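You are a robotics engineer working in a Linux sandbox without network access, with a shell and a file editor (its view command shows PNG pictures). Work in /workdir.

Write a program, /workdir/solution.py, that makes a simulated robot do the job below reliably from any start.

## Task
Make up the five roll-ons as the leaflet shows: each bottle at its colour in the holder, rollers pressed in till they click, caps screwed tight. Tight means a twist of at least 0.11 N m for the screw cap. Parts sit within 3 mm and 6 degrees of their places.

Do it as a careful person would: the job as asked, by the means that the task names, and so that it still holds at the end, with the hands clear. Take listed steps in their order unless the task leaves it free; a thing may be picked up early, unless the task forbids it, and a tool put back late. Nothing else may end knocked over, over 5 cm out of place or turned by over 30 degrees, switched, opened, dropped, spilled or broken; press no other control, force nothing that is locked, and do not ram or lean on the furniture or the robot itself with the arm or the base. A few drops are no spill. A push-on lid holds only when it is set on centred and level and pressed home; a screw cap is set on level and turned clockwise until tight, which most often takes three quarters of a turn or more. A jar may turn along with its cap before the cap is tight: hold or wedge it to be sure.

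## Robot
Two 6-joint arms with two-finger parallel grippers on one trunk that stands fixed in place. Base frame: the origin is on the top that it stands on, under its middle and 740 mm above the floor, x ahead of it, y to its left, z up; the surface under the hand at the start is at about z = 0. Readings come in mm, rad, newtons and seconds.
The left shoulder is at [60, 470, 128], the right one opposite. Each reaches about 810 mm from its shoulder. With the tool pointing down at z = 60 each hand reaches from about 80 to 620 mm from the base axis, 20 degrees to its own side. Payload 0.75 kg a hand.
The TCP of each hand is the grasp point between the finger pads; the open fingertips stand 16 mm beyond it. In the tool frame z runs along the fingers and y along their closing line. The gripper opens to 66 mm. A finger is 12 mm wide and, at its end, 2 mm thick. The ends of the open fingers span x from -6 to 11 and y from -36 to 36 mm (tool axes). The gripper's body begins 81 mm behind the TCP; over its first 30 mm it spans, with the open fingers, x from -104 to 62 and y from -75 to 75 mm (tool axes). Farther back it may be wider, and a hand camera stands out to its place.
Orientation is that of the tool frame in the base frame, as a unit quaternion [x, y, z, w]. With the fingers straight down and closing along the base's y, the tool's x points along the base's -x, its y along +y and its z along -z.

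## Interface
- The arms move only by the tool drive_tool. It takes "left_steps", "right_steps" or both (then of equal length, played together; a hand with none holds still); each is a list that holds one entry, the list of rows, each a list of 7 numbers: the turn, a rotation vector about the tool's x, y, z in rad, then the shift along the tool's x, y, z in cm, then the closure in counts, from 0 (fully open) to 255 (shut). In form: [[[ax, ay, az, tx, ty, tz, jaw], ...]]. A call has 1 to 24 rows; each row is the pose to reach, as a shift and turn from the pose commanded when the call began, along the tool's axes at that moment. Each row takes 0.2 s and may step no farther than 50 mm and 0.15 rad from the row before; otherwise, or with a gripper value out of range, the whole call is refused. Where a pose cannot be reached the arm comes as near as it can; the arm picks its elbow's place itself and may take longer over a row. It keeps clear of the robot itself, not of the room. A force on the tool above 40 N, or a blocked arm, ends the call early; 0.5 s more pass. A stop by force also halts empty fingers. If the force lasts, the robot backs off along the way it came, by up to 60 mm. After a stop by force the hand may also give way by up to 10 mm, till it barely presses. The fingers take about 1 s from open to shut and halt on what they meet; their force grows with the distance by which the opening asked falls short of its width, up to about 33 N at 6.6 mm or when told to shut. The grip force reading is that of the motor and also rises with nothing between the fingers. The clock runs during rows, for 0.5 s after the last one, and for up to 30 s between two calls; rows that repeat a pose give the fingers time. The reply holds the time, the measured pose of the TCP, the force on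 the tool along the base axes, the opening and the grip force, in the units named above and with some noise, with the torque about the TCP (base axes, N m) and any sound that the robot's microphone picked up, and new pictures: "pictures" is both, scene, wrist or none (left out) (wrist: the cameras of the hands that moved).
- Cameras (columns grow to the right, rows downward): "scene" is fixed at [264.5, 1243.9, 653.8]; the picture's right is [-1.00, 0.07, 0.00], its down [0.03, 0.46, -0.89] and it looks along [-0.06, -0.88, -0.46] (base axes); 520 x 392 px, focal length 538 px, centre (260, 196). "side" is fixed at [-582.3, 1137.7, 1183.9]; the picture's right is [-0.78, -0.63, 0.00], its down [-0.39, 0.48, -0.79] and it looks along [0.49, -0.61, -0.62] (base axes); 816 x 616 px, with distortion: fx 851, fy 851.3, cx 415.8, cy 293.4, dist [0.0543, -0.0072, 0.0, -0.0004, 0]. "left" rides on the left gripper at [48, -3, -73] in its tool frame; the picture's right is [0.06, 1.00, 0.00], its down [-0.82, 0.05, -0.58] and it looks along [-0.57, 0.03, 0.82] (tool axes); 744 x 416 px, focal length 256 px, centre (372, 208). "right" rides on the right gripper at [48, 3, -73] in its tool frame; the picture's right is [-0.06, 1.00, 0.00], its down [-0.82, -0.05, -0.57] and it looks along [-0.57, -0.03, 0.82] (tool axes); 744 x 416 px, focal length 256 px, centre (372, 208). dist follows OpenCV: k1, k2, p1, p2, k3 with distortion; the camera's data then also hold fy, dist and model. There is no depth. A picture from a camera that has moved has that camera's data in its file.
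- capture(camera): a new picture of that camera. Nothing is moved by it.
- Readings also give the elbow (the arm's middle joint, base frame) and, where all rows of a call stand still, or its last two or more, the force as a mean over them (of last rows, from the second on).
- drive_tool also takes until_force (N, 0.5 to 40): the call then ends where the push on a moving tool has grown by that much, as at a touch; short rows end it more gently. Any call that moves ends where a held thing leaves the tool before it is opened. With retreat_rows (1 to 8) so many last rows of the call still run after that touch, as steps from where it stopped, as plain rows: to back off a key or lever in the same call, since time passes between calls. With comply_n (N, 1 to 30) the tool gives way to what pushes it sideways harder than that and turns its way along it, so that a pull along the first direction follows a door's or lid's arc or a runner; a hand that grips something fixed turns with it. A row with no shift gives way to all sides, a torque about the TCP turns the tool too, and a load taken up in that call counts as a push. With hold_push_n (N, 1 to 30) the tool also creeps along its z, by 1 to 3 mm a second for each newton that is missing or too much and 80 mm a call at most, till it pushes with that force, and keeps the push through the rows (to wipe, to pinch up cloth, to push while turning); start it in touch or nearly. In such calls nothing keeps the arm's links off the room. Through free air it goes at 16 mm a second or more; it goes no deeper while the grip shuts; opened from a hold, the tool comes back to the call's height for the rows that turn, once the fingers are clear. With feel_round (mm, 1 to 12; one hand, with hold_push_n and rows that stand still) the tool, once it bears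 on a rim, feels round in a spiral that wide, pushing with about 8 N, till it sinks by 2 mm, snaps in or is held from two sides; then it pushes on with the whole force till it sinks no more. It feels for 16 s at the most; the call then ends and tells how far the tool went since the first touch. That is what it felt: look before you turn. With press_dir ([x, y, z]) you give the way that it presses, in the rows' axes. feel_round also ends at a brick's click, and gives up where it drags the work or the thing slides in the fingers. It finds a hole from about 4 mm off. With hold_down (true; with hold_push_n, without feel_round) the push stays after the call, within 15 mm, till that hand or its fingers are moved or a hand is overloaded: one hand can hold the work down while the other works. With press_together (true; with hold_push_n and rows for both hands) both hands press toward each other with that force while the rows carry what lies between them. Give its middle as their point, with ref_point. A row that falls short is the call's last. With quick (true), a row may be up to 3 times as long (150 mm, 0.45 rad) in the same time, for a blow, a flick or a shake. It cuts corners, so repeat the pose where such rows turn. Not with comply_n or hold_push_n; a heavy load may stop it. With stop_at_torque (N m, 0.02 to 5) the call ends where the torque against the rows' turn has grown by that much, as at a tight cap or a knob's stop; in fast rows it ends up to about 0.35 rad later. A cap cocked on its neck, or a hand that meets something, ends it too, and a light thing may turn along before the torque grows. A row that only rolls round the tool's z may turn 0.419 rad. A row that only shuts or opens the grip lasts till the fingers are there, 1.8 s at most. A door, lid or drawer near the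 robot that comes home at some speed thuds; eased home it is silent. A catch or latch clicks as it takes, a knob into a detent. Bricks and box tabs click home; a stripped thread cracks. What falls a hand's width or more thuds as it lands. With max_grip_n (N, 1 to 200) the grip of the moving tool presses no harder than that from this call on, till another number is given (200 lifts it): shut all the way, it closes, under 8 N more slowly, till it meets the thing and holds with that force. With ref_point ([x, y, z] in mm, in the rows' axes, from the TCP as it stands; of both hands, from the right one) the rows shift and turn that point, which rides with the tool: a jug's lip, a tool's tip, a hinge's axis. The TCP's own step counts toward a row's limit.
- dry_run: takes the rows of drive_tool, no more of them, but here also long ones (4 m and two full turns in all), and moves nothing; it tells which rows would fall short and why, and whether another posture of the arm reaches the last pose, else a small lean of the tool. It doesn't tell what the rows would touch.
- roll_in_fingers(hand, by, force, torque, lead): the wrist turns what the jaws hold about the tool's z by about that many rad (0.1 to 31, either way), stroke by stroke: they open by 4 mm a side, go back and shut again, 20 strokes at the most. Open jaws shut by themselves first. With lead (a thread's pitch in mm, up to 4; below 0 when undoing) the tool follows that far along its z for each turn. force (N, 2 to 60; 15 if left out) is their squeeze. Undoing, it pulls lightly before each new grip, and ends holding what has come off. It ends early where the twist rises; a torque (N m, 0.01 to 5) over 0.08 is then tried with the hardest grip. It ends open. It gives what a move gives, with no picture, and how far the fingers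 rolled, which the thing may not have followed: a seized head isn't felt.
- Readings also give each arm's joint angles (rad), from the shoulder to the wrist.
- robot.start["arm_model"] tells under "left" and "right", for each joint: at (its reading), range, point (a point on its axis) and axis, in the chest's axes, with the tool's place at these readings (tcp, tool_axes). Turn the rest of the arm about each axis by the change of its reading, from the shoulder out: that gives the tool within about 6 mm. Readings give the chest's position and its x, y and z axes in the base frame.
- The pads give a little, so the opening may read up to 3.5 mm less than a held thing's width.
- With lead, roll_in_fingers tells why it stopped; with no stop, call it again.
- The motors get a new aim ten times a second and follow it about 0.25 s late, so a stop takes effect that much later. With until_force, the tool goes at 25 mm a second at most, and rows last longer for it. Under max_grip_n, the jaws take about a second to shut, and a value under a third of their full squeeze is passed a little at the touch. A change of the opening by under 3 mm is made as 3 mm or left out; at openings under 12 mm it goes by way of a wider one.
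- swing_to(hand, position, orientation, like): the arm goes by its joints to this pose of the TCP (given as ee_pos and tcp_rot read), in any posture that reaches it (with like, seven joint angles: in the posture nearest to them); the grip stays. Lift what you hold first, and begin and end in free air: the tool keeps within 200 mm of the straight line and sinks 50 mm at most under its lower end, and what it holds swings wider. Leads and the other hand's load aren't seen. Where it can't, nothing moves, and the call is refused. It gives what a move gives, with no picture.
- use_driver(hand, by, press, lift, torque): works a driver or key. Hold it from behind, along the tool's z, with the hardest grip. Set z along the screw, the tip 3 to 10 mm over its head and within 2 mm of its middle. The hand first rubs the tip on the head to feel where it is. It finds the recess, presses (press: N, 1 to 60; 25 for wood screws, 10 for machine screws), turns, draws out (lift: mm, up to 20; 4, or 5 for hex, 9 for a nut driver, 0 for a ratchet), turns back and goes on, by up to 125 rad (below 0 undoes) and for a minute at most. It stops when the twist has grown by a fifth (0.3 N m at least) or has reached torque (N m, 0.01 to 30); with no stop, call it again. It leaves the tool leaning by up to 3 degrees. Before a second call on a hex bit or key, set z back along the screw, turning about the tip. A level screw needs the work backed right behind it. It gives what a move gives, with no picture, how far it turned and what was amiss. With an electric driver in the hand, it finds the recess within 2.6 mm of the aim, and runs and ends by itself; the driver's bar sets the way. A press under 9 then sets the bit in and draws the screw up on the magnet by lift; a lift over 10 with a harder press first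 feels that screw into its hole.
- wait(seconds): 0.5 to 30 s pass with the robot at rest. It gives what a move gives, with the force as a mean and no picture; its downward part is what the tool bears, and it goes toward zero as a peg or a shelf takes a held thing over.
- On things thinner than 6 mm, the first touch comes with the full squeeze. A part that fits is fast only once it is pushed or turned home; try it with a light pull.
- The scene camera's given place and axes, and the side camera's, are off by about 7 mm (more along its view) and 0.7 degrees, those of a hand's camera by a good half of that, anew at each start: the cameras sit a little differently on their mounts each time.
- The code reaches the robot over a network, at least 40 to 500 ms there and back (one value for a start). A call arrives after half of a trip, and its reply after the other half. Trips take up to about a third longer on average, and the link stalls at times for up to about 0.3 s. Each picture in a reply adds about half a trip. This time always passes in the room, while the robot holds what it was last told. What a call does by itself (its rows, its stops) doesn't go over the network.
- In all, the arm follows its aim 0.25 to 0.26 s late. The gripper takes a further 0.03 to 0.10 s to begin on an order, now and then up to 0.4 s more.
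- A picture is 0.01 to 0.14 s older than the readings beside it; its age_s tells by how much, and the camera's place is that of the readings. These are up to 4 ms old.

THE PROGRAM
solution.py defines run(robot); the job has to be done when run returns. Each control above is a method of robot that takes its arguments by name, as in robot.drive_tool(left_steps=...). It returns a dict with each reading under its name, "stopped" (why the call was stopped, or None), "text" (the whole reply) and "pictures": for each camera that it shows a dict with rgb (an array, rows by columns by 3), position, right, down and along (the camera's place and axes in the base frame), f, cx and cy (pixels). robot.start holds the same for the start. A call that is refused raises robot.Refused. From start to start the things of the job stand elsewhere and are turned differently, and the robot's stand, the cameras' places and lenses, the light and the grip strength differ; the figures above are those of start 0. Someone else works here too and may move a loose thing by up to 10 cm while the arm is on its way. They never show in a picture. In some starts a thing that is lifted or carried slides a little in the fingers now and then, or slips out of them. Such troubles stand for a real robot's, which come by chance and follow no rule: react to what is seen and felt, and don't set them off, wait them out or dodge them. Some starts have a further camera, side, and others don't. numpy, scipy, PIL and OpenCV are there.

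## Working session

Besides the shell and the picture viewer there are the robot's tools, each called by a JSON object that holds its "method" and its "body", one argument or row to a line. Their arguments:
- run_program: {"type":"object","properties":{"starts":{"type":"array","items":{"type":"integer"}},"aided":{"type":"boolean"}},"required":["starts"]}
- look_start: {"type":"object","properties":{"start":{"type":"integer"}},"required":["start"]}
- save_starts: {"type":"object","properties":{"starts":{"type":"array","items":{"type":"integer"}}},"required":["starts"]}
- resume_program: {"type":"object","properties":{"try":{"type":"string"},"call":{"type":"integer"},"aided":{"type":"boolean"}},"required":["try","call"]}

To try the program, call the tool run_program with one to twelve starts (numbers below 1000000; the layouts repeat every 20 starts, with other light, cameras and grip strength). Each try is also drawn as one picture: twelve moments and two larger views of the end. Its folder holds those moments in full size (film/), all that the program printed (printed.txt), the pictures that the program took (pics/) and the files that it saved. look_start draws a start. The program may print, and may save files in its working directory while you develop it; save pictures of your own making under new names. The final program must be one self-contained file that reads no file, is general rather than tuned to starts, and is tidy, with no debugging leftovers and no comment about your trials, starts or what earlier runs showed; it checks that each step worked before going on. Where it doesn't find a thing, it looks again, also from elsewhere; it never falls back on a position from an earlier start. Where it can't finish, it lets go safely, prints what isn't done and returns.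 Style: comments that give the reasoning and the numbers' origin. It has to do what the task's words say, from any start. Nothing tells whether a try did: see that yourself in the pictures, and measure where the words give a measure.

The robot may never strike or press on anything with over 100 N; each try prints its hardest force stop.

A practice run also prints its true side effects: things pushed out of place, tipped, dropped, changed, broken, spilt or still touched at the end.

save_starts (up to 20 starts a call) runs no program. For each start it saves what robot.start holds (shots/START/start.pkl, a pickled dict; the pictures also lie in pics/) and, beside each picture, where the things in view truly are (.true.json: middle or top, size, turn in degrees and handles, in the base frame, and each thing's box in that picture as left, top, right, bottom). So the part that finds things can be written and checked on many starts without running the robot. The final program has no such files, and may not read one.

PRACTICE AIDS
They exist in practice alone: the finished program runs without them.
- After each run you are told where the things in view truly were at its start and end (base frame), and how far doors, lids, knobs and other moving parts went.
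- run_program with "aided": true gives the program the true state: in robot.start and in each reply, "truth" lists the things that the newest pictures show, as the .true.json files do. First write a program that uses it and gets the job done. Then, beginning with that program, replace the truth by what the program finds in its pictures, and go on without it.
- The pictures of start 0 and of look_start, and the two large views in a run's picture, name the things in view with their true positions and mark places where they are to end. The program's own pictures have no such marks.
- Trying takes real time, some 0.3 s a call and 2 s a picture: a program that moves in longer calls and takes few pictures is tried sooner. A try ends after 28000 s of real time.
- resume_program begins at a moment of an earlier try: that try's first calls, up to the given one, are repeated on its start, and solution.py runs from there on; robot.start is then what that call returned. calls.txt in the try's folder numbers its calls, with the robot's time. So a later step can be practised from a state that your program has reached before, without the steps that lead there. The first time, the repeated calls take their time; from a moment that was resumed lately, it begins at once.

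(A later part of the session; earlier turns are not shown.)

```bash
cd /workdir; cat > reach.py <<'E'
import pickle,json,glob,numpy as np
for s in range(20):
    th={}
    for f in glob.glob(f'shots/{s}/pics/*.true.json'):
        for t in json.load(open(f))['things']: th[(t['name'],tuple(t['centre']))]=t
    h=[t for t in th.values() if 'holder' in t['name']][0]
    a=np.radians(h['yaw']); c=np.array(h['centre'][:2])
    P=[c+k*56*np.array([np.cos(a),np.sin(a)]) for k in range(-2,3)]
    dl=lambda p:int(np.hypot(p[0]-60,p[1]-470)); dr=lambda p:int(np.hypot(p[0]-60,p[1]+470))
    print(s,'L',[dl(p) for p in P],'R',[dr(p) for p in P],'bot',sorted(dl(t['centre']) for t in th.values() if 'bottle' in t['name'])[::4],'cap',sorted(dr(t['centre']) for t in th.values() if t['name'] in('screw cap','ball roller'))[::9])
E
python3 reach.py
cat > solution.py <<'E'
import numpy as np, pickle, os, time
from scipy.spatial.transform import Rotation as Rot
DOWN=np.array([[-1.,0,0],[0,1,0],[0,0,-1]])
def Rz(a): return Rot.from_euler('z',a,degrees=True).as_matrix()
def Ry(a): return Rot.from_euler('y',a,degrees=True).as_matrix()
class B:
    def __init__(s,robot):
        s.r=robot; s.last=robot.start; s.jaw={'left':0,'right':0}; s.log=[]
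    def pose(s,h):
        return np.array(s.last[h+'_ee_pos']),Rot.from_quat(s.last[h+'_tcp_rot']).as_matrix()
    def go(s,h,p,R,pic=None,**k):
        p0,R0=s.pose(h)
        d=R0.T@(np.array(p,float)-p0); w=Rot.from_matrix(R0.T@R).as_rotvec()
        n=int(max(np.linalg.norm(d)/30,np.linalg.norm(w)/0.13,1))+1
        rows=[[*map(float,w*i/n),*map(float,d*i/n/10),s.jaw[h]] for i in range(1,n+1)]
        s.last=s.r.drive_tool(**{h+'_steps':[rows]},**k)
        p1,R1=s.pose(h)
        print(h,n,'err',np.round(p1-p,1),np.round(np.degrees(Rot.from_matrix(R1@R.T).as_rotvec()),1),s.last['stopped'],s.last['clock'])
    def snap(s,h,tag):
        r=s.r.capture(camera=h)
        s.log.append((tag,h,dict(s.last),r))
        return r
def run(robot):
    print(os.getcwd(), os.listdir('.'), os.path.exists('/workdir/reach.py'))
    b=B(robot)
    b.go('left',[300,100,220],DOWN); print(b.last['text']); print(b.last.keys())
    r=b.snap('left','a'); print(r['text'],r.keys())
    b.go('left',[330,100,200],Ry(-25)@DOWN); b.snap('left','leaflet')
    b.go('left',[340,80,140],Ry(-25)@DOWN); b.snap('left','leaflet2')
    b.go('left',[270,138,200],DOWN); 
    b.go('left',[230,138,180],Ry(25)@DOWN); b.snap('left','holder')
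    b.go('left',[218,138,110],Rz(61)@DOWN); b.snap('left','holder2')
    b.go('left',[218,138,70],Rz(61)@DOWN); b.snap('left','holder3')
    b.go('left',[218,138,180],DOWN)
    b.go('left',[310,420,180],DOWN); b.snap('left','bottles')
    b.go('left',[278,370,110],Rz(16)@DOWN); b.snap('left','bottles2')
    b.go('right',[290,-180,150],DOWN); b.snap('right','tray')
    b.go('right',[246,-178,75],DOWN); b.snap('right','tray2')
    b.go('right',[308,-184,75],DOWN); b.snap('right','tray3')
    b.go('right',[225,-178,70],Ry(-25)@DOWN); b.snap('right','tray4')
    b.jaw['right']=255
    b.go('right',[250,-178,150],DOWN); robot.wait(seconds=1); b.snap('right','shut')
    pickle.dump(b.log,open('log.pkl','wb'))
E
```

```text
0 L [284, 323, 367, 414, 463] R [665, 644, 628, 616, 609] bot [203, 309] cap [264, 460]
1 L [421, 395, 377, 366, 363] R [703, 670, 639, 612, 589] bot [207, 312] cap [278, 441]
2 L [526, 475, 425, 376, 330] R [523, 572, 622, 673, 725] bot [283, 355] cap [269, 457]
3 L [431, 485, 540, 594, 649] R [617, 574, 533, 495, 460] bot [264, 373] cap [274, 421]
4 L [500, 476, 458, 446, 440] R [670, 632, 595, 562, 533] bot [249, 330] cap [240, 411]
5 L [369, 382, 402, 429, 461] R [703, 651, 599, 548, 498] bot [188, 271] cap [255, 443]
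6 L [400, 443, 490, 538, 587] R [647, 593, 539, 485, 432] bot [273, 368] cap [231, 396]
7 L [303, 353, 404, 457, 510] R [708, 655, 602, 550, 499] bot [187, 296] cap [278, 465]
8 L [490, 456, 427, 403, 386] R [458, 506, 555, 605, 657] bot [202, 303] cap [205, 397]
9 L [424, 448, 478, 512, 549] R [548, 558, 574, 595, 620] bot [277, 391] cap [240, 417]
10 L [372, 385, 406, 433, 465] R [735, 680, 626, 572, 518] bot [193, 276] cap [277, 454]
11 L [549, 497, 446, 397, 349] R [547, 557, 572, 592, 616] bot [224, 332] cap [306, 448]
12 L [483, 485, 493, 507, 527] R [495, 529, 566, 606, 648] bot [238, 354] cap [283, 462]
13 L [506, 488, 475, 469, 470] R [464, 509, 556, 604, 654] bot [236, 319] cap [265, 435]
14 L [450, 436, 428, 428, 434] R [512, 552, 595, 640, 686] bot [269, 385] cap [290, 471]
15 L [507, 456, 407, 359, 313] R [540, 557, 578, 604, 634] bot [194, 285] cap [244, 434]
16 L [501, 457, 417, 380, 349] R [633, 620, 612, 609, 611] bot [217, 329] cap [295, 484]
17 L [294, 347, 402, 456, 511] R [708, 658, 610, 563, 517] bot [185, 281] cap [260, 451]
18 L [500, 444, 389, 333, 277] R [540, 574, 610, 650, 692] bot [223, 306] cap [260, 458]
19 L [305, 355, 406, 458, 511] R [714, 661, 609, 558, 508] bot [197, 308] cap [250, 437]
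```

{"method": "run_program", "body": {
  "starts": [0],
  "aided": true
}}

```text
start 0: the program ran to its end; ended at 28 s after 29 calls; force stops 0; side effects: none; picture: runs/002_start0/film.png
truly, at the start (base frame, mm): capping holder middle [218.0, 138.0, 16.0], turned -29.0 degrees; red scent bottle middle [330.0, 418.0, 40.0], turned -74.0 degrees; yellow scent bottle middle [312.0, 480.0, 40.0], turned -74.0 degrees; green scent bottle middle [278.0, 370.0, 40.0], turned -74.0 degrees; blue scent bottle middle [348.0, 357.0, 40.0], turned -74.0 degrees; purple scent bottle middle [260.0, 431.0, 40.0], turned -74.0 degrees; ball roller middle [256.0, -82.0, 24.0], turned -96.0 degrees; screw cap middle [318.0, -89.0, 21.0], turned -96.0 degrees; ball roller middle [251.0, -130.0, 24.0], turned -96.0 degrees; screw cap middle [313.0, -136.0, 21.0], turned -96.0 degrees; ball roller middle [246.0, -178.0, 24.0], turned -96.0 degrees; screw cap middle [308.0, -184.0, 21.0], turned -96.0 degrees; ball roller middle [242.0, -226.0, 24.0], turned -96.0 degrees; screw cap middle [303.0, -232.0, 21.0], turned -96.0 degrees; ball roller middle [237.0, -273.0, 24.0], turned -96.0 degrees; screw cap middle [298.0, -280.0, 21.0], turned -96.0 degrees
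truly, at the end (base frame, mm): capping holder middle [218.0, 138.0, 16.0], turned -29.0 degrees; red scent bottle middle [330.0, 418.0, 40.0], turned -74.0 degrees; yellow scent bottle middle [312.0, 480.0, 40.0], turned -74.0 degrees; green scent bottle middle [278.0, 370.0, 40.0], turned -74.0 degrees; blue scent bottle middle [348.0, 357.0, 40.0], turned -74.0 degrees; purple scent bottle middle [260.0, 431.0, 40.0], turned -74.0 degrees; ball roller middle [256.0, -82.0, 24.0], turned -96.0 degrees; screw cap middle [318.0, -89.0, 21.0], turned -96.0 degrees; ball roller middle [251.0, -130.0, 24.0], turned -96.0 degrees; screw cap middle [313.0, -136.0, 21.0], turned -96.0 degrees; ball roller middle [246.0, -178.0, 24.0], turned -96.0 degrees; screw cap middle [308.0, -184.0, 21.0], turned -96.0 degrees; ball roller middle [242.0, -226.0, 24.0], turned -96.0 degrees; screw cap middle [303.0, -232.0, 21.0], turned -96.0 degrees; ball roller middle [237.0, -273.0, 24.0], turned -96.0 degrees; screw cap middle [298.0, -280.0, 21.0], turned -96.0 degrees
/workdir/runs/002_start0 ['.link', 'solution.py', 'printed.txt', 'pics'] True
left 2 err [ 2.7 -0.1 -4.2] [ 0.5  0.2 -0.2] None 1.0
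clock: 1.0
left_ee_pos: [302.7, 99.9, 215.8]
left_tcp_rot: [0.002, 1.0, 0.004, -0.002]
left_wrist_force: [4.4, -6.2, 1.9]
left_moment: [-0.02, 0.05, -0.07]
left_finger_gap: 66.0
left_grasp_force: 0.1
left_joint angles: [0.991, 0.298, 0.0, 1.211, -0.002, 1.641, 0.986]
left_elbow: [139.1, 349.1, 397.0]
right_ee_pos: [323.2, -139.4, 220.6]
right_tcp_rot: [-0.004, 1.0, -0.008, -0.006]
right_wrist_force: [2.0, 2.2, 0.6]
right_moment: [-0.01, 0.05, 0.0]
right_finger_gap: 66.0
right_grasp_force: 0.0
right_joint angles: [0.899, 0.232, 0.0, 1.292, 0.0, 1.639, 0.888]
right_elbow: [139.2, -371.0, 406.3]
left joints allow a turn about the tool's z of: [4.014, -1.92]
chest position: [-0.1, 0.0, 128.2]
chest axes: [[1.0, 0.0, 0.0], [0.0, 1.0, 0.0], [0.0, 0.0, 1.0]]
dict_keys(['stopped', 'text', 'clock', 'left_ee_pos', 'left_tcp_rot', 'left_wrist_force', 'left_moment', 'left_finger_gap', 'left_grasp_force', 'left_joint angles', 'left_elbow', 'right_ee_pos', 'right_tcp_rot', 'right_wrist_force', 'right_moment', 'right_finger_gap', 'right_grasp_force', 'right_joint angles', 'right_elbow', "left joints allow a turn about the tool's z of", 'chest position', 'chest axes', 'truth', 'pictures'])
taken dict_keys(['stopped', 'text', 'taken', 'truth', 'pictures'])
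left 4 err [-2.  -0.7  0.4] [0.1 0.5 0. ] None 2.6
left 3 err [ 1.  -0.1  9.8] [-1.1 -1.   0.1] None 4.1
left 4 err [-1.8 -2.  -9. ] [ 1.1  0.  -0.1] None 5.8
left 4 err [0.2 2.3 7.2] [-0.8 -0.6  0.1] None 7.3
left 9 err [ 1.3 -1.8  1. ] [-0.3  0.6  0.1] None 9.9
left 2 err [ 1.2 -0.2  3.1] [-0.2 -0.3  0.2] None 11.2
left 9 err [ -1.7   3.1 -12.8] [1.6 0.7 0.5] None 13.8
left 10 err [ 1.  -3.7  0.5] [-1.6 -0.1 -0.7] None 16.5
left 4 err [2.3 0.  4.8] [-0.3 -0.5 -0. ] None 18.2
right 3 err [ 0.2  2.9 -1. ] [-0.3  0.5  0.5] None 19.7
right 3 err [ 2.9 -2.2  2.3] [ 0.7 -0.3 -0.5] None 21.2
right 2 err [-7.2 -0.8 -0.6] [-0.2  0.1 -0.3] None 22.4
right 4 err [ 5.1  1.6 -2. ] [-0.1  0.   0.1] None 24.1
right 4 err [-3.  -1.8  1. ] [ 0.1 -0.7  0.2] None 25.8
```

```bash
cd /workdir; ls -la runs/002_start0 runs/002_start0/pics | head -70; cat runs/002_start0/calls.txt | head -8 | cut -c1-250; python3 - <<'E'
import pickle,cv2,numpy as np
L=pickle.load(open('runs/002_start0/log.pkl','rb'))
for tag,h,last,r in L:
    cv2.imwrite(f'pics/e_{tag}.png',r['pictures'][h]['rgb'][:,:,::-1])
def up(t,s=2): return cv2.resize(cv2.imread(f'pics/e_{t}.png'),None,fx=s,fy=s,interpolation=cv2.INTER_CUBIC)
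cv2.imwrite('v1.jpg',np.vstack([up('leaflet')[::-1,::-1],up('leaflet2')[::-1,::-1]]))
cv2.imwrite('v2.jpg',np.vstack([np.hstack([up(a,1),up(b,1)]) for a,b in (('holder','holder2'),('holder3','bottles'),('bottles2','tray'),('tray2','tray3'),('tray4','shut'))]),[1,92])
E
```

```text
runs/002_start0:
total 12960
drwxr-xr-x 4 agent agent     4096 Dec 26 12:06 .
drwxr-xr-x 3 agent agent     4096 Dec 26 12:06 ..
-rw-r--r-- 1 agent agent      545 Jan  1  1970 calls.txt
drwxr-xr-x 2 agent agent     4096 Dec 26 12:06 film
-rw-r--r-- 1 agent agent  1078828 Jan  1  1970 film.png
-rw-r--r-- 1 agent agent 12160728 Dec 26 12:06 log.pkl
drwxr-xr-x 2 agent agent     4096 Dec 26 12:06 pics
-rw-r--r-- 1 agent agent     2154 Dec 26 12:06 printed.txt
-rw-r--r-- 1 agent agent     2311 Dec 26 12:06 solution.py

runs/002_start0/pics:
total 6676
drwxr-xr-x 2 agent agent   4096 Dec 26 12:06 .
drwxr-xr-x 4 agent agent   4096 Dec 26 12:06 ..
-rw-r--r-- 1 agent agent    195 Jan  1  1970 000_left.json
-rw-r--r-- 1 agent agent 406314 Jan  1  1970 000_left.png
-rw-r--r-- 1 agent agent    197 Jan  1  1970 000_right.json
-rw-r--r-- 1 agent agent 378117 Jan  1  1970 000_right.png
-rw-r--r-- 1 agent agent    194 Jan  1  1970 000_scene.json
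-rw-r--r-- 1 agent agent 291107 Jan  1  1970 000_scene.png
-rw-r--r-- 1 agent agent    274 Jan  1  1970 000_side.json
-rw-r--r-- 1 agent agent 664478 Jan  1  1970 000_side.png
-rw-r--r-- 1 agent agent    192 Jan  1  1970 002_left.json
-rw-r--r-- 1 agent agent 415710 Jan  1  1970 002_left.png
-rw-r--r-- 1 agent agent    193 Jan  1  1970 004_left.json
-rw-r--r-- 1 agent agent 397285 Jan  1  1970 004_left.png
-rw-r--r-- 1 agent agent    195 Jan  1  1970 006_left.json
-rw-r--r-- 1 agent agent 394809 Jan  1  1970 006_left.png
-rw-r--r-- 1 agent agent    192 Jan  1  1970 010_left.json
-rw-r--r-- 1 agent agent 390349 Jan  1  1970 010_left.png
-rw-r--r-- 1 agent agent    193 Jan  1  1970 012_left.json
-rw-r--r-- 1 agent agent 386613 Jan  1  1970 012_left.png
-rw-r--r-- 1 agent agent    194 Jan  1  1970 015_left.json
-rw-r--r-- 1 agent agent 382235 Jan  1  1970 015_left.png
-rw-r--r-- 1 agent agent    194 Jan  1  1970 019_left.json
-rw-r--r-- 1 agent agent 366663 Jan  1  1970 019_left.png
-rw-r--r-- 1 agent agent    195 Jan  1  1970 021_left.json
-rw-r--r-- 1 agent agent 370386 Jan  1  1970 021_left.png
-rw-r--r-- 1 agent agent    196 Jan  1  1970 023_right.json
-rw-r--r-- 1 agent agent 379439 Jan  1  1970 023_right.png
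-rw-r--r-- 1 agent agent    197 Jan  1  1970 025_right.json
-rw-r--r-- 1 agent agent 372627 Jan  1  1970 025_right.png
-rw-r--r-- 1 agent agent    197 Jan  1  1970 028_right.json
-rw-r--r-- 1 agent agent 372457 Jan  1  1970 028_right.png
-rw-r--r-- 1 agent agent    197 Jan  1  1970 030_right.json
-rw-r--r-- 1 agent agent 381850 Jan  1  1970 030_right.png
-rw-r--r-- 1 agent agent    195 Jan  1  1970 034_right.json
-rw-r--r-- 1 agent agent 370241 Jan  1  1970 034_right.png
1 1.0 s drive_tool
2 1.1 s capture
3 2.6 s drive_tool
4 2.8 s capture
5 4.1 s drive_tool
6 4.2 s capture
7 5.8 s drive_tool
8 7.3 s drive_tool
```

View /workdir/v1.jpg

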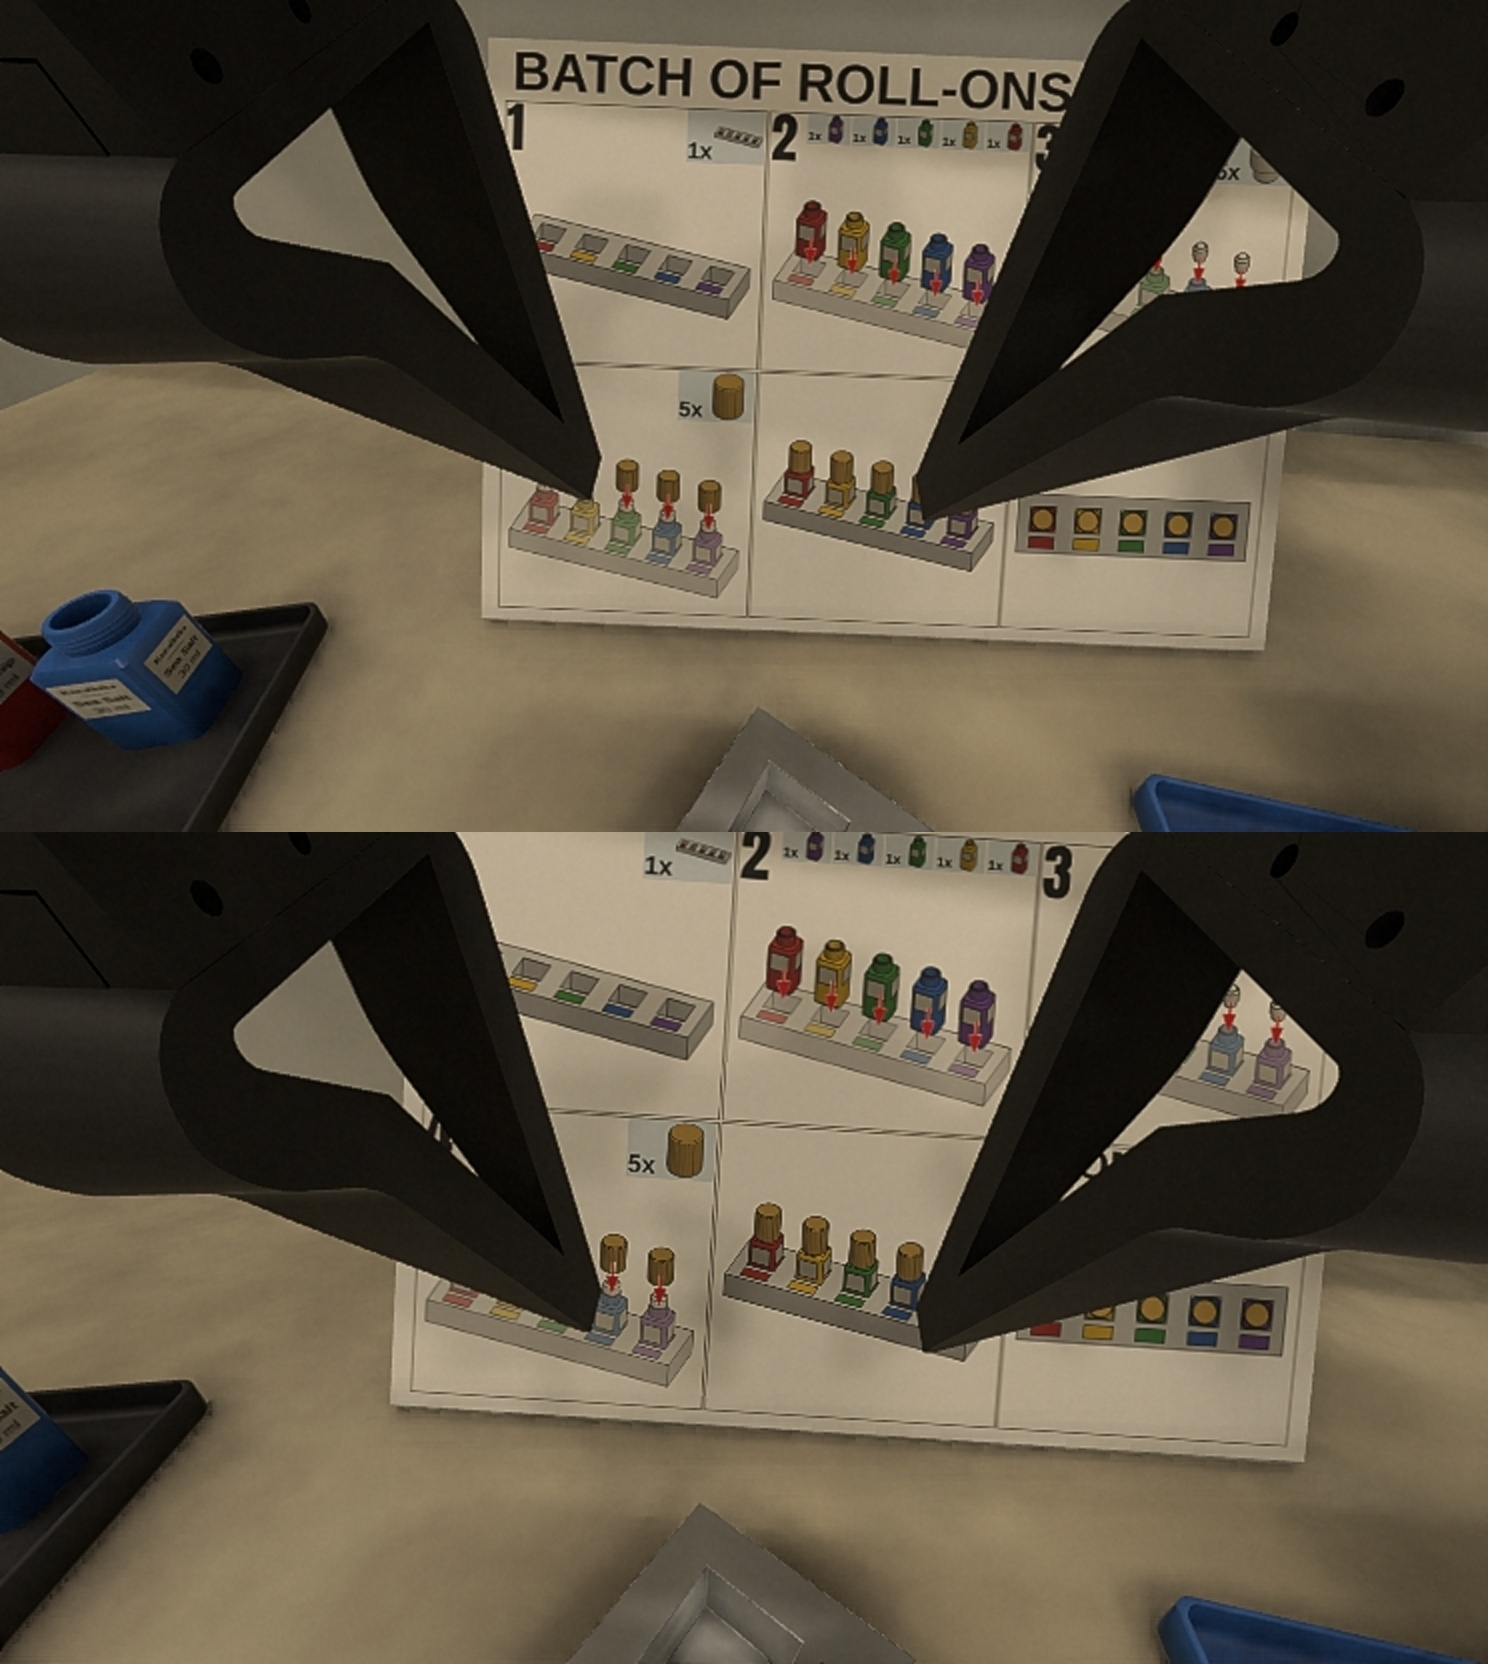

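View /workdir/v2.jpg

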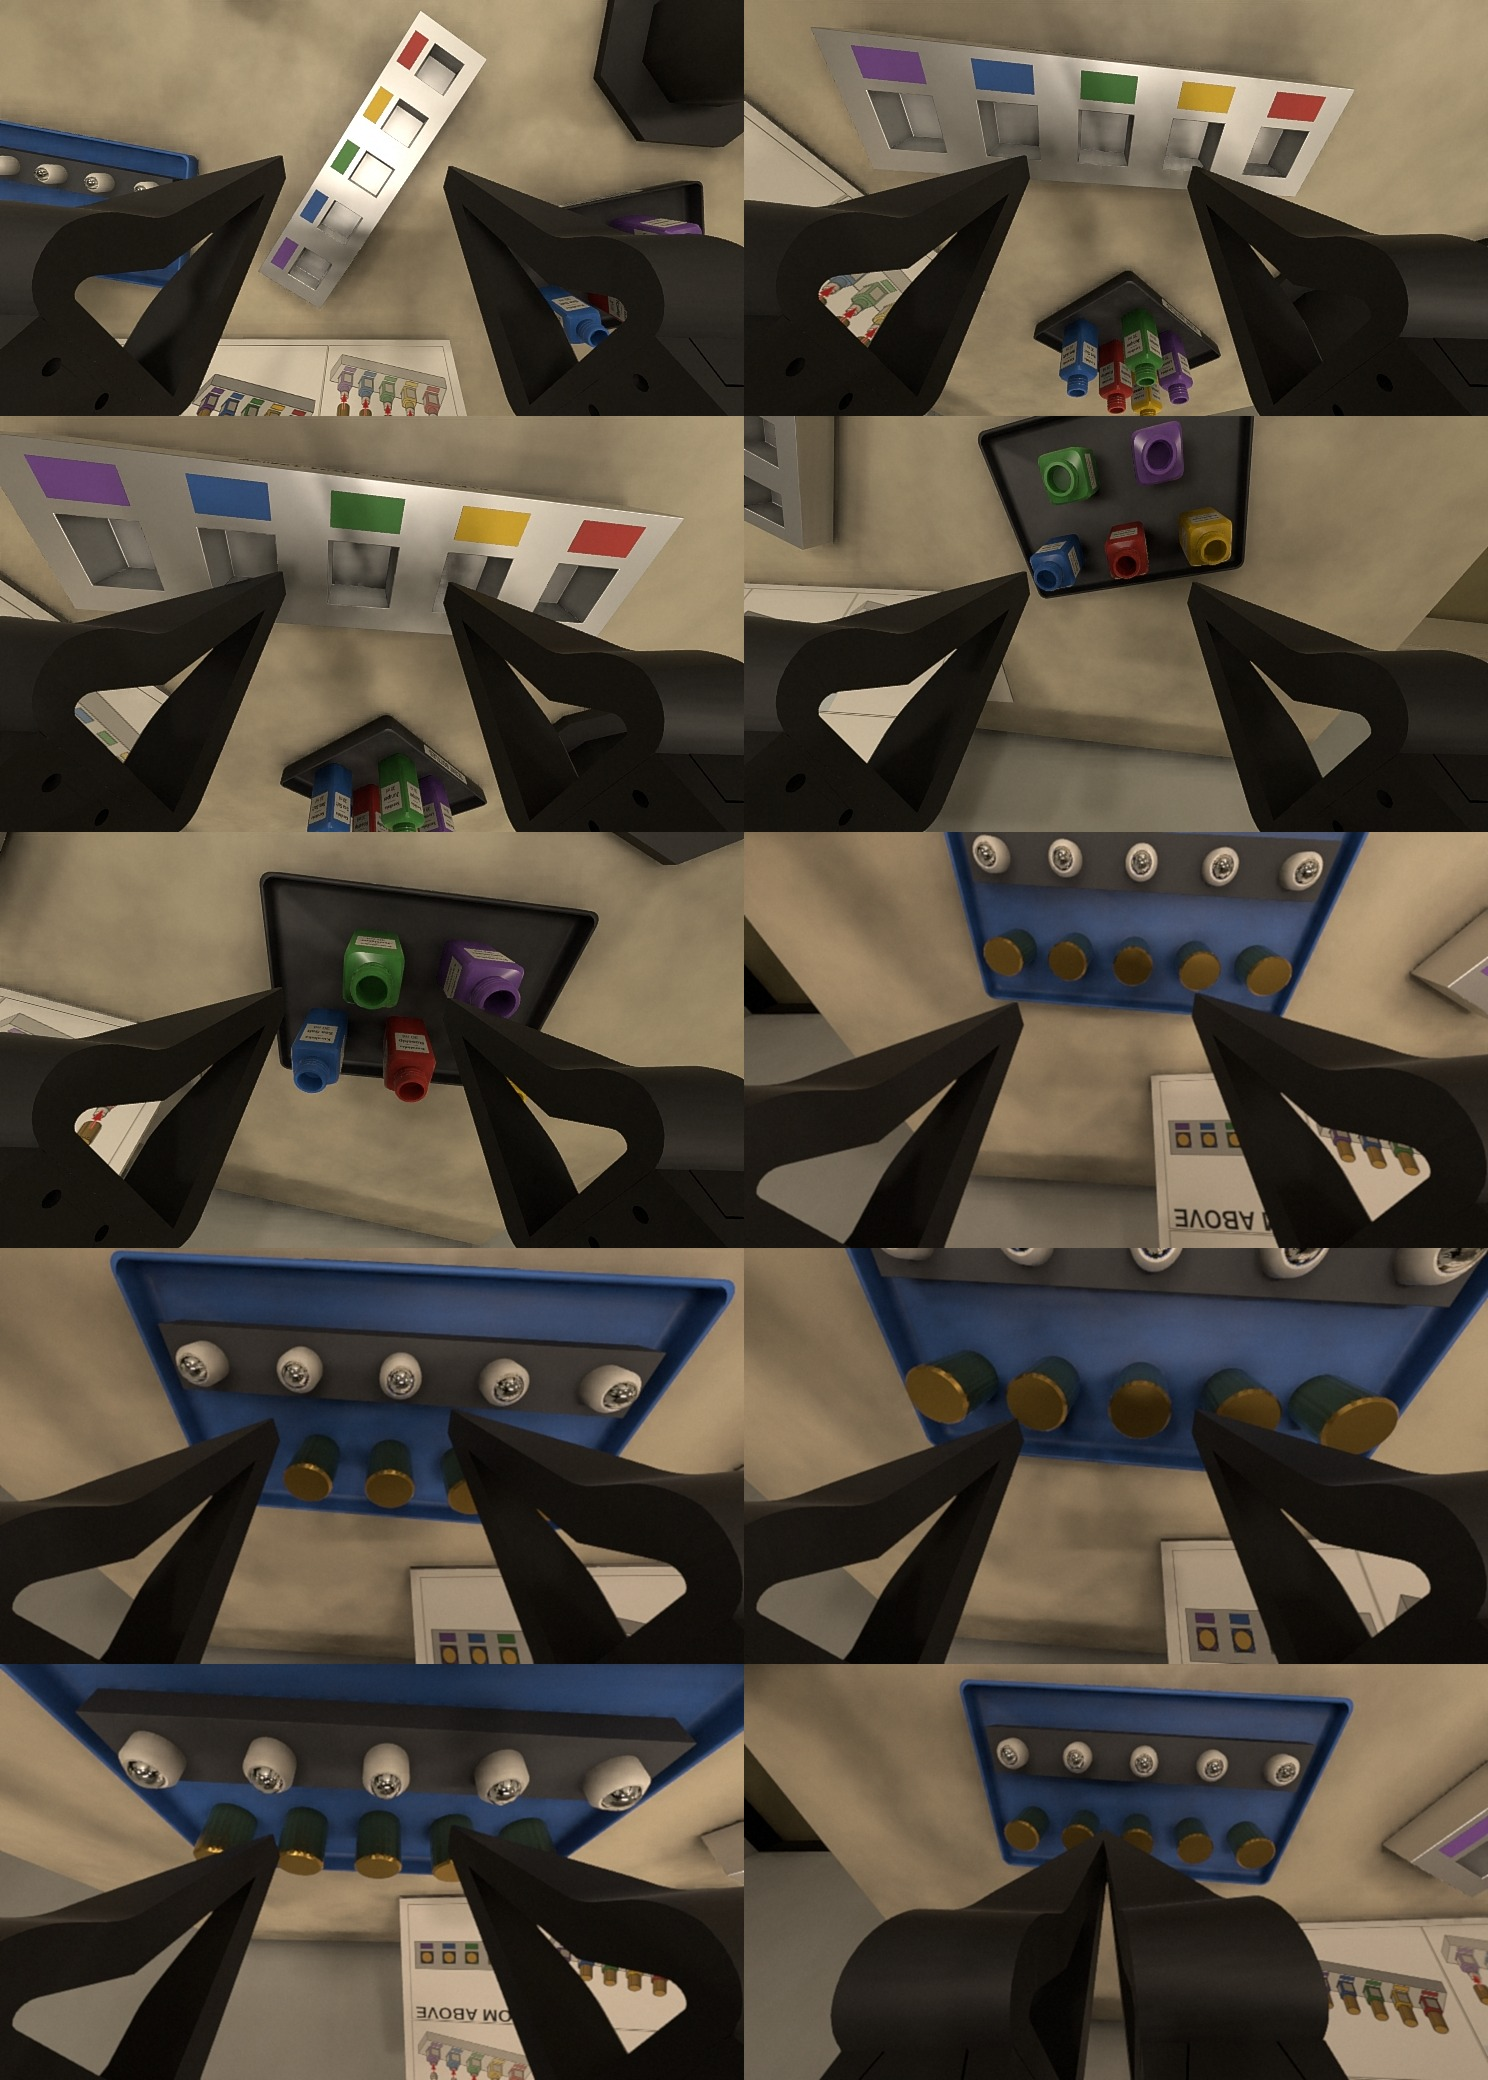

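```bash
cd /workdir
python3 - <<'E'
import cv2,numpy as np,pickle
im=cv2.imread('pics/e_holder.png')
src=np.float32([[420.5,11],[486,59.5],[321,309],[258.5,271]])
S=4
dst=np.float32([[-148,-38],[-148,38],[148,38],[148,-38]])
H=cv2.getPerspectiveTransform(src,(dst*[1,-1]+[160,50]).astype(np.float32)*S)
o=cv2.warpPerspective(im,H,(320*S,100*S),flags=cv2.INTER_CUBIC)
im=cv2.imread('pics/e_holder2.png')
src=np.float32([[609.5,89.5],[553,195],[133,170],[67,27.5]])
H=cv2.getPerspectiveTransform(src,(dst*[1,-1]+[160,50]).astype(np.float32)*S)
o=np.vstack([o,cv2.warpPerspective(im,H,(320*S,100*S),flags=cv2.INTER_CUBIC)])
for x in range(-150,151,10): cv2.line(o,((x+160)*S,395),((x+160)*S,405),(0,0,255))
cv2.imwrite('v1.jpg',o)
E
```

```text
(no output)
```

View /workdir/v1.jpg

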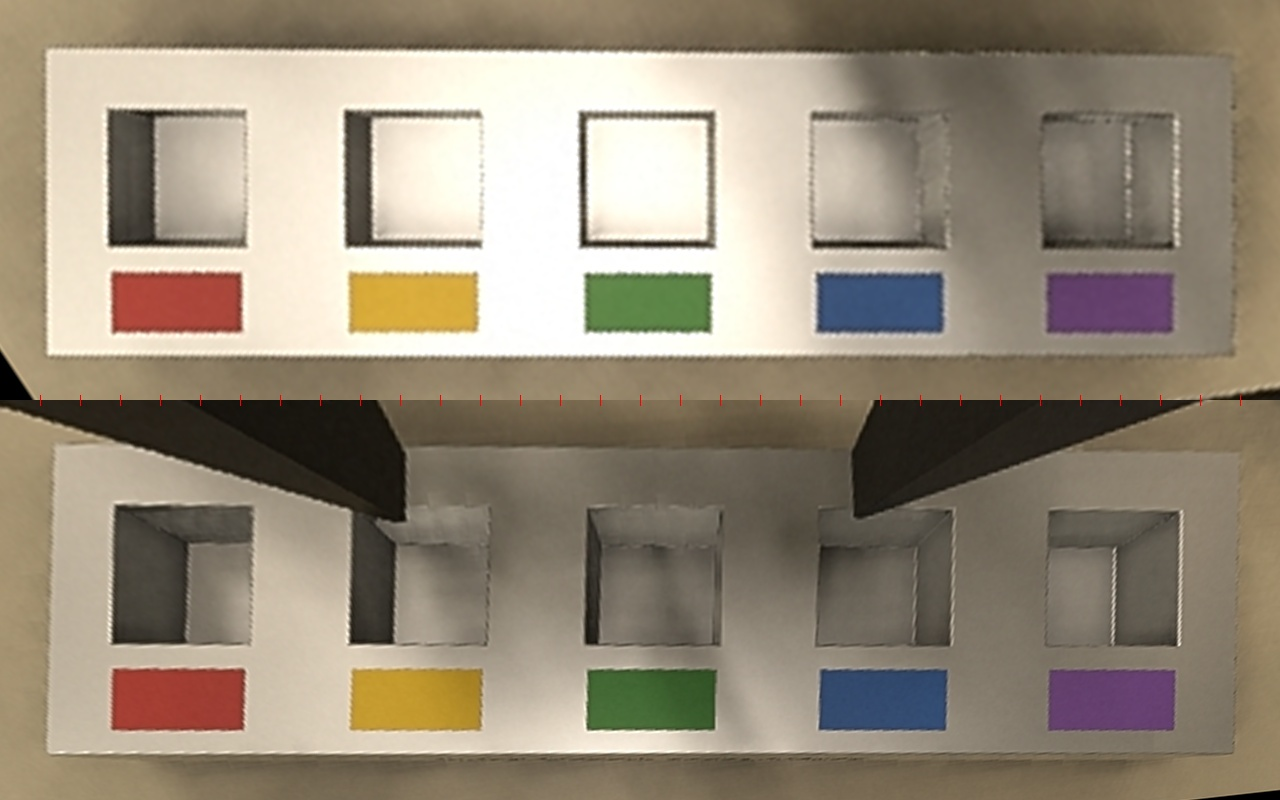

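```bash
cd /workdir; df -h . | tail -1; mkdir -p dev; cat > dev/rec.py <<'E'
"""dev: records every call and reply"""
import pickle,cv2,numpy as np,copy,time
def pack(r):
    r=dict(r)
    if 'pictures' in r:
        r['pictures']={c:{**p,'rgb':cv2.imencode('.png',p['rgb'])[1]} for c,p in r['pictures'].items()}
    return r
def unpack(p):
    p=dict(p)
    if p['rgb'].ndim<3: p['rgb']=cv2.imdecode(p['rgb'],1)
    return p
class Rec:
    def __init__(s,robot):
        s._r=robot; s.start=robot.start; s.Refused=robot.Refused; s.f=open('log.pkl','wb'); s.n=0
        pickle.dump(('start',{},pack(robot.start)),s.f)
    def note(s,*a): pickle.dump(('note',a,None),s.f); s.f.flush()
    def __getattr__(s,name):
        fn=getattr(s._r,name)
        def call(**k):
            try: r=fn(**k)
            except s.Refused as e:
                pickle.dump(('refused',dict(k,name=name),str(e)),s.f); s.f.flush(); raise
            s.n+=1
            pickle.dump((name,k,pack(r)),s.f); s.f.flush()
            return r
        return call
def load(run):
    import glob
    if not run.endswith('.pkl'): run=glob.glob(f'/workdir/runs/{run}*')[0]+'/log.pkl'
    L=[]
    with open(run,'rb') as f:
        while True:
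            try: L.append(pickle.load(f))
            except (EOFError,pickle.UnpicklingError): return L
E
cat > solution.py <<'E'
import numpy as np, sys
sys.path.insert(0,'/workdir/dev')
from rec import Rec
from scipy.spatial.transform import Rotation as Rot
DOWN=np.array([[-1.,0,0],[0,1,0],[0,0,-1]])
def Rz(a): return Rot.from_euler('z',a,degrees=True).as_matrix()
def Ry(a): return Rot.from_euler('y',a,degrees=True).as_matrix()
def Rx(a): return Rot.from_euler('x',a,degrees=True).as_matrix()
SH={'left':np.array([60,470.]),'right':np.array([60,-470.])}
class B:
    def __init__(s,robot):
        s.r=robot; s.last=robot.start; s.jaw={'left':0,'right':0}
        s.cmd={h:s.pose(h) for h in SH}
    def pose(s,h):
        return np.array(s.last[h+'_ee_pos']),Rot.from_quat(s.last[h+'_tcp_rot']).as_matrix()
    def go(s,h,p,R,**k):
        p0,R0=s.cmd[h]
        d=R0.T@(np.array(p,float)-p0); w=Rot.from_matrix(R0.T@R).as_rotvec()
        n=int(max(np.linalg.norm(d)/30,np.linalg.norm(w)/0.13,1))+1
        rows=[[*map(float,w*i/n),*map(float,d*i/n/10),s.jaw[h]] for i in range(1,n+1)]
        s.last=s.r.drive_tool(**{h+'_steps':[rows]},**k)
        s.cmd[h]=(np.array(p,float),R)
        if s.last['stopped'] or 'short' in s.last['text']: print(s.last['text'])
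def run(robot):
    robot=Rec(robot); b=B(robot); rng=np.random.default_rng(1)
    H=[t for t in robot.start['truth'] if 'holder' in t['name']][0]
    c=np.array(H['centre'][:2]); a=np.radians(H['yaw']); u=np.array([np.cos(a),np.sin(a)])
    b.go('right',[250,-330,230],DOWN)
    for h in ('left','right'):
        sg=1 if h=='left' else -1
        n=0; yaw=0
        b.go(h,[280,sg*40,200],DOWN)
        while n<(32 if h=='left' else 16):
            p=c+u*rng.uniform(-120,120)+rng.uniform(-40,40,2)
            if np.linalg.norm(p-SH[h])>560 or p[0]>340 or np.linalg.norm(p)<200: continue
            y=np.clip(yaw+rng.uniform(-70,70),-170 if sg>0 else -70,70 if sg>0 else 170); yaw=y
            z=rng.uniform(95,170)
            R=Rz(y)@Ry(rng.uniform(-5,20)*(n%3==0))@Rx(rng.uniform(-10,10)*(n%3==0))@DOWN
            b.go(h,[*p,z],R,pictures='wrist'); n+=1
            if n%8==0:
                b.last=robot.wait(seconds=1)
                for d in ([1,0,0],[1,0,0],[2,0,0],[-1,0,0],[-2,0,0],[-2,0,0],[-2,0,0],[-2,0,0],[0,2,0],[0,2,0],[0,2,0],[0,0,2],[0,0,2],[0,0,4],[0,0,4],[0,0,4],[0,0,-4],[0,0,-4],[0,0,-4],[0,0,-4]):
                    b.go(h,b.cmd[h][0]+d,R)
                robot.capture(camera=h)
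        b.go(h,[*b.cmd[h][0][:2],200],Rz(yaw/2)@DOWN)
        b.go(h,[250,sg*330,230],DOWN)
E
```

```text
/dev/vda        252G  1.5G   80G   2% /
```

{"method": "run_program", "body": {
  "starts": [3,6,13],
  "aided": true
}}

```text
start 3: the program ran to its end; ended at 288 s after 187 calls; force stops 0; side effects: none; picture: runs/003_start3/film.png
truly, at the start (base frame, mm): capping holder middle [319.0, -4.0, 16.0], turned -74.0 degrees; red scent bottle middle [356.0, 313.0, 40.0], turned -84.0 degrees; yellow scent bottle middle [349.0, 377.0, 40.0], turned -84.0 degrees; green scent bottle middle [296.0, 275.0, 40.0], turned -84.0 degrees; blue scent bottle middle [362.0, 250.0, 40.0], turned -84.0 degrees; purple scent bottle middle [289.0, 338.0, 40.0], turned -84.0 degrees; ball roller middle [337.0, -217.0, 24.0], turned -93.0 degrees; screw cap middle [399.0, -220.0, 21.0], turned -93.0 degrees; ball roller middle [335.0, -265.0, 24.0], turned -93.0 degrees; screw cap middle [397.0, -268.0, 21.0], turned -93.0 degrees; ball roller middle [332.0, -312.0, 24.0], turned -93.0 degrees; screw cap middle [394.0, -316.0, 21.0], turned -93.0 degrees; ball roller middle [330.0, -360.0, 24.0], turned -93.0 degrees; screw cap middle [391.0, -364.0, 21.0], turned -93.0 degrees; ball roller middle [327.0, -408.0, 24.0], turned -93.0 degrees; screw cap middle [389.0, -412.0, 21.0], turned -93.0 degrees
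truly, at the end (base frame, mm): capping holder middle [319.0, -4.0, 16.0], turned -74.0 degrees; red scent bottle middle [356.0, 313.0, 40.0], turned -84.0 degrees; yellow scent bottle middle [349.0, 377.0, 40.0], turned -84.0 degrees; green scent bottle middle [296.0, 275.0, 40.0], turned -84.0 degrees; blue scent bottle middle [362.0, 250.0, 40.0], turned -84.0 degrees; purple scent bottle middle [289.0, 338.0, 40.0], turned -84.0 degrees; ball roller middle [337.0, -217.0, 24.0], turned -93.0 degrees; screw cap middle [399.0, -220.0, 21.0], turned -93.0 degrees; ball roller middle [335.0, -265.0, 24.0], turned -93.0 degrees; screw cap middle [397.0, -268.0, 21.0], turned -93.0 degrees; ball roller middle [332.0, -312.0, 24.0], turned -93.0 degrees; screw cap middle [394.0, -316.0, 21.0], turned -93.0 degrees; ball roller middle [330.0, -360.0, 24.0], turned -93.0 degrees; screw cap middle [391.0, -364.0, 21.0], turned -93.0 degrees; ball roller middle [327.0, -408.0, 24.0], turned -93.0 degrees; screw cap middle [389.0, -412.0, 21.0], turned -93.0 degrees
clock: 11.8
left_ee_pos: [314.6, 12.3, 156.1]
left_tcp_rot: [0.45, 0.887, 0.087, -0.061]
left_wrist_force: [0.0, -1.2, 0.1]
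left_moment: [0.02, 0.04, 0.03]
left_finger_gap: 65.9
left_grasp_force: 0.0
left_joint angles: [1.089, 0.986, 0.0, 0.22, -0.082, 2.135, 0.112]
left_elbow: [191.1, 219.0, 244.0]
left hand out of reach, approached as far as the arm can: row 7 (row 7: joint 5 at its end (1 is at the shoulder); short by 4.0 mm and 0.07 rad)
right_ee_pos: [252.7, -329.7, 229.2]
right_tcp_rot: [0.001, 1.0, -0.001, 0.001]
right_wrist_force: [2.5, 1.0, 0.6]
right_moment: [0.02, 0.05, 0.0]
right_finger_gap: 65.9
right_grasp_force: 0.0
right_joint angles: [0.632, -0.398, 0.0, 1.963, -0.002, 1.578, 0.632]
right_elbow: [10.0, -505.9, 427.9]
left joints allow a turn about the tool's z of: [3.142, -2.967]
chest position: [0.1, -0.1, 127.9]
chest axes: [[1.0, 0.0, 0.0], [0.0, 1.0, 0.0], [0.0, 0.0, 1.0]]
clock: 199.9
left_ee_pos: [224.7, 328.8, 222.2]
left_tcp_rot: [-0.034, 0.999, -0.014, 0.007]
left_wrist_force: [1.4, -1.3, 0.9]
left_moment: [0.04, -0.03, 0.0]
left_finger_gap: 65.9
left_grasp_force: 0.0
left_joint angles: [0.698, -0.492, 0.0, 2.058, 0.012, 1.545, 0.764]
left_elbow: [-8.1, 527.0, 421.0]
right_ee_pos: [289.1, 29.5, 133.0]
right_tcp_rot: [0.386, 0.918, -0.05, -0.074]
right_wrist_force: [-1.4, -2.4, -0.8]
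right_moment: [0.05, -0.01, 0.01]
right_finger_gap: 65.9
right_grasp_force: 0.1
right_joint angles: [1.089, 1.011, 0.0, 0.248, 0.155, 1.993, 1.939]
right_elbow: [192.0, -217.1, 237.0]
right hand out of reach, approached as far as the arm can: row 3 (row 3: the arm is stretched; short by 12.0 mm and 0.052 rad)
right joints allow a turn about the tool's z of: [1.047, -4.887]
chest position: [0.1, -0.1, 127.9]
chest axes: [[1.0, 0.0, 0.0], [0.0, 1.0, 0.0], [0.0, 0.0, 1.0]]

start 6: the program ran to its end; ended at 298 s after 187 calls; force stops 0; side effects: none; picture: runs/003_start6/film.png
truly, at the start (base frame, mm): capping holder middle [270.0, 27.0, 16.0], turned -97.0 degrees; red scent bottle middle [379.0, 341.0, 40.0], turned -94.0 degrees; yellow scent bottle middle [383.0, 404.0, 40.0], turned -94.0 degrees; green scent bottle middle [313.0, 313.0, 40.0], turned -94.0 degrees; blue scent bottle middle [374.0, 277.0, 40.0], turned -94.0 degrees; purple scent bottle middle [317.0, 377.0, 40.0], turned -94.0 degrees; ball roller middle [303.0, -209.0, 24.0], turned -97.0 degrees; screw cap middle [365.0, -216.0, 21.0], turned -97.0 degrees; ball roller middle [298.0, -257.0, 24.0], turned -97.0 degrees; screw cap middle [359.0, -264.0, 21.0], turned -97.0 degrees; ball roller middle [292.0, -304.0, 24.0], turned -97.0 degrees; screw cap middle [354.0, -312.0, 21.0], turned -97.0 degrees; ball roller middle [286.0, -352.0, 24.0], turned -97.0 degrees; screw cap middle [348.0, -359.0, 21.0], turned -97.0 degrees; ball roller middle [281.0, -400.0, 24.0], turned -97.0 degrees; screw cap middle [342.0, -407.0, 21.0], turned -97.0 degrees
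truly, at the end (base frame, mm): capping holder middle [270.0, 27.0, 16.0], turned -97.0 degrees; red scent bottle middle [379.0, 341.0, 40.0], turned -94.0 degrees; yellow scent bottle middle [383.0, 404.0, 40.0], turned -94.0 degrees; green scent bottle middle [313.0, 313.0, 40.0], turned -94.0 degrees; blue scent bottle middle [374.0, 277.0, 40.0], turned -94.0 degrees; purple scent bottle middle [317.0, 377.0, 40.0], turned -94.0 degrees; ball roller middle [303.0, -209.0, 24.0], turned -97.0 degrees; screw cap middle [365.0, -216.0, 21.0], turned -97.0 degrees; ball roller middle [298.0, -257.0, 24.0], turned -97.0 degrees; screw cap middle [359.0, -264.0, 21.0], turned -97.0 degrees; ball roller middle [292.0, -304.0, 24.0], turned -97.0 degrees; screw cap middle [354.0, -312.0, 21.0], turned -97.0 degrees; ball roller middle [286.0, -352.0, 24.0], turned -97.0 degrees; screw cap middle [348.0, -359.0, 21.0], turned -97.0 degrees; ball roller middle [281.0, -400.0, 24.0], turned -97.0 degrees; screw cap middle [342.0, -407.0, 21.0], turned -97.0 degrees
clock: 209.8
left_ee_pos: [250.4, 329.4, 230.5]
left_tcp_rot: [0.0, 1.0, 0.004, 0.002]
left_wrist_force: [1.5, -2.1, 0.3]
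left_moment: [0.0, 0.01, 0.01]
left_finger_gap: 65.9
left_grasp_force: 0.0
left_joint angles: [0.642, -0.403, 0.0, 1.965, -0.007, 1.583, 0.642]
left_elbow: [9.9, 507.9, 427.0]
right_ee_pos: [287.8, 17.0, 144.8]
right_tcp_rot: [0.3, 0.951, -0.072, 0.003]
right_wrist_force: [-2.7, -4.1, -0.4]
right_moment: [0.06, -0.03, 0.07]
right_finger_gap: 65.9
right_grasp_force: 0.0
right_joint angles: [1.141, 0.967, 0.0, 0.286, -0.026, 2.03, 1.742]
right_elbow: [177.0, -215.0, 248.9]
right hand out of reach, approached as far as the arm can: row 9 (row 9: the arm is stretched; short by 7.0 mm and 0.087 rad)
right joints allow a turn about the tool's z of: [1.222, -4.712]
chest position: [-0.1, -0.0, 128.0]
chest axes: [[1.0, 0.0, 0.0], [0.0, 1.0, 0.0], [0.0, 0.0, 1.0]]

start 13: the program ran to its end; ended at 252 s after 187 calls; force stops 0; side effects: none; picture: runs/003_start13/film.png
truly, at the start (base frame, mm): capping holder middle [272.0, 44.0, 16.0], turned 36.0 degrees; red scent bottle middle [349.0, 376.0, 40.0], turned -116.0 degrees; yellow scent bottle middle [377.0, 434.0, 40.0], turned -116.0 degrees; green scent bottle middle [277.0, 375.0, 40.0], turned -116.0 degrees; blue scent bottle middle [321.0, 319.0, 40.0], turned -116.0 degrees; purple scent bottle middle [305.0, 433.0, 40.0], turned -116.0 degrees; ball roller middle [284.0, -141.0, 24.0], turned -89.0 degrees; screw cap middle [346.0, -141.0, 21.0], turned -89.0 degrees; ball roller middle [285.0, -189.0, 24.0], turned -89.0 degrees; screw cap middle [347.0, -189.0, 21.0], turned -89.0 degrees; ball roller middle [285.0, -237.0, 24.0], turned -89.0 degrees; screw cap middle [347.0, -237.0, 21.0], turned -89.0 degrees; ball roller middle [286.0, -285.0, 24.0], turned -89.0 degrees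; screw cap middle [348.0, -285.0, 21.0], turned -89.0 degrees; ball roller middle [287.0, -333.0, 24.0], turned -89.0 degrees; screw cap middle [349.0, -333.0, 21.0], turned -89.0 degrees
truly, at the end (base frame, mm): capping holder middle [272.0, 44.0, 16.0], turned 36.0 degrees; red scent bottle middle [349.0, 376.0, 40.0], turned -116.0 degrees; yellow scent bottle middle [377.0, 434.0, 40.0], turned -116.0 degrees; green scent bottle middle [277.0, 375.0, 40.0], turned -116.0 degrees; blue scent bottle middle [321.0, 319.0, 40.0], turned -116.0 degrees; purple scent bottle middle [305.0, 433.0, 40.0], turned -116.0 degrees; ball roller middle [284.0, -141.0, 24.0], turned -89.0 degrees; screw cap middle [346.0, -141.0, 21.0], turned -89.0 degrees; ball roller middle [285.0, -189.0, 24.0], turned -89.0 degrees; screw cap middle [347.0, -189.0, 21.0], turned -89.0 degrees; ball roller middle [285.0, -237.0, 24.0], turned -89.0 degrees; screw cap middle [347.0, -237.0, 21.0], turned -89.0 degrees; ball roller middle [286.0, -285.0, 24.0], turned -89.0 degrees; screw cap middle [348.0, -285.0, 21.0], turned -89.0 degrees; ball roller middle [287.0, -333.0, 24.0], turned -89.0 degrees; screw cap middle [349.0, -333.0, 21.0], turned -89.0 degrees
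```

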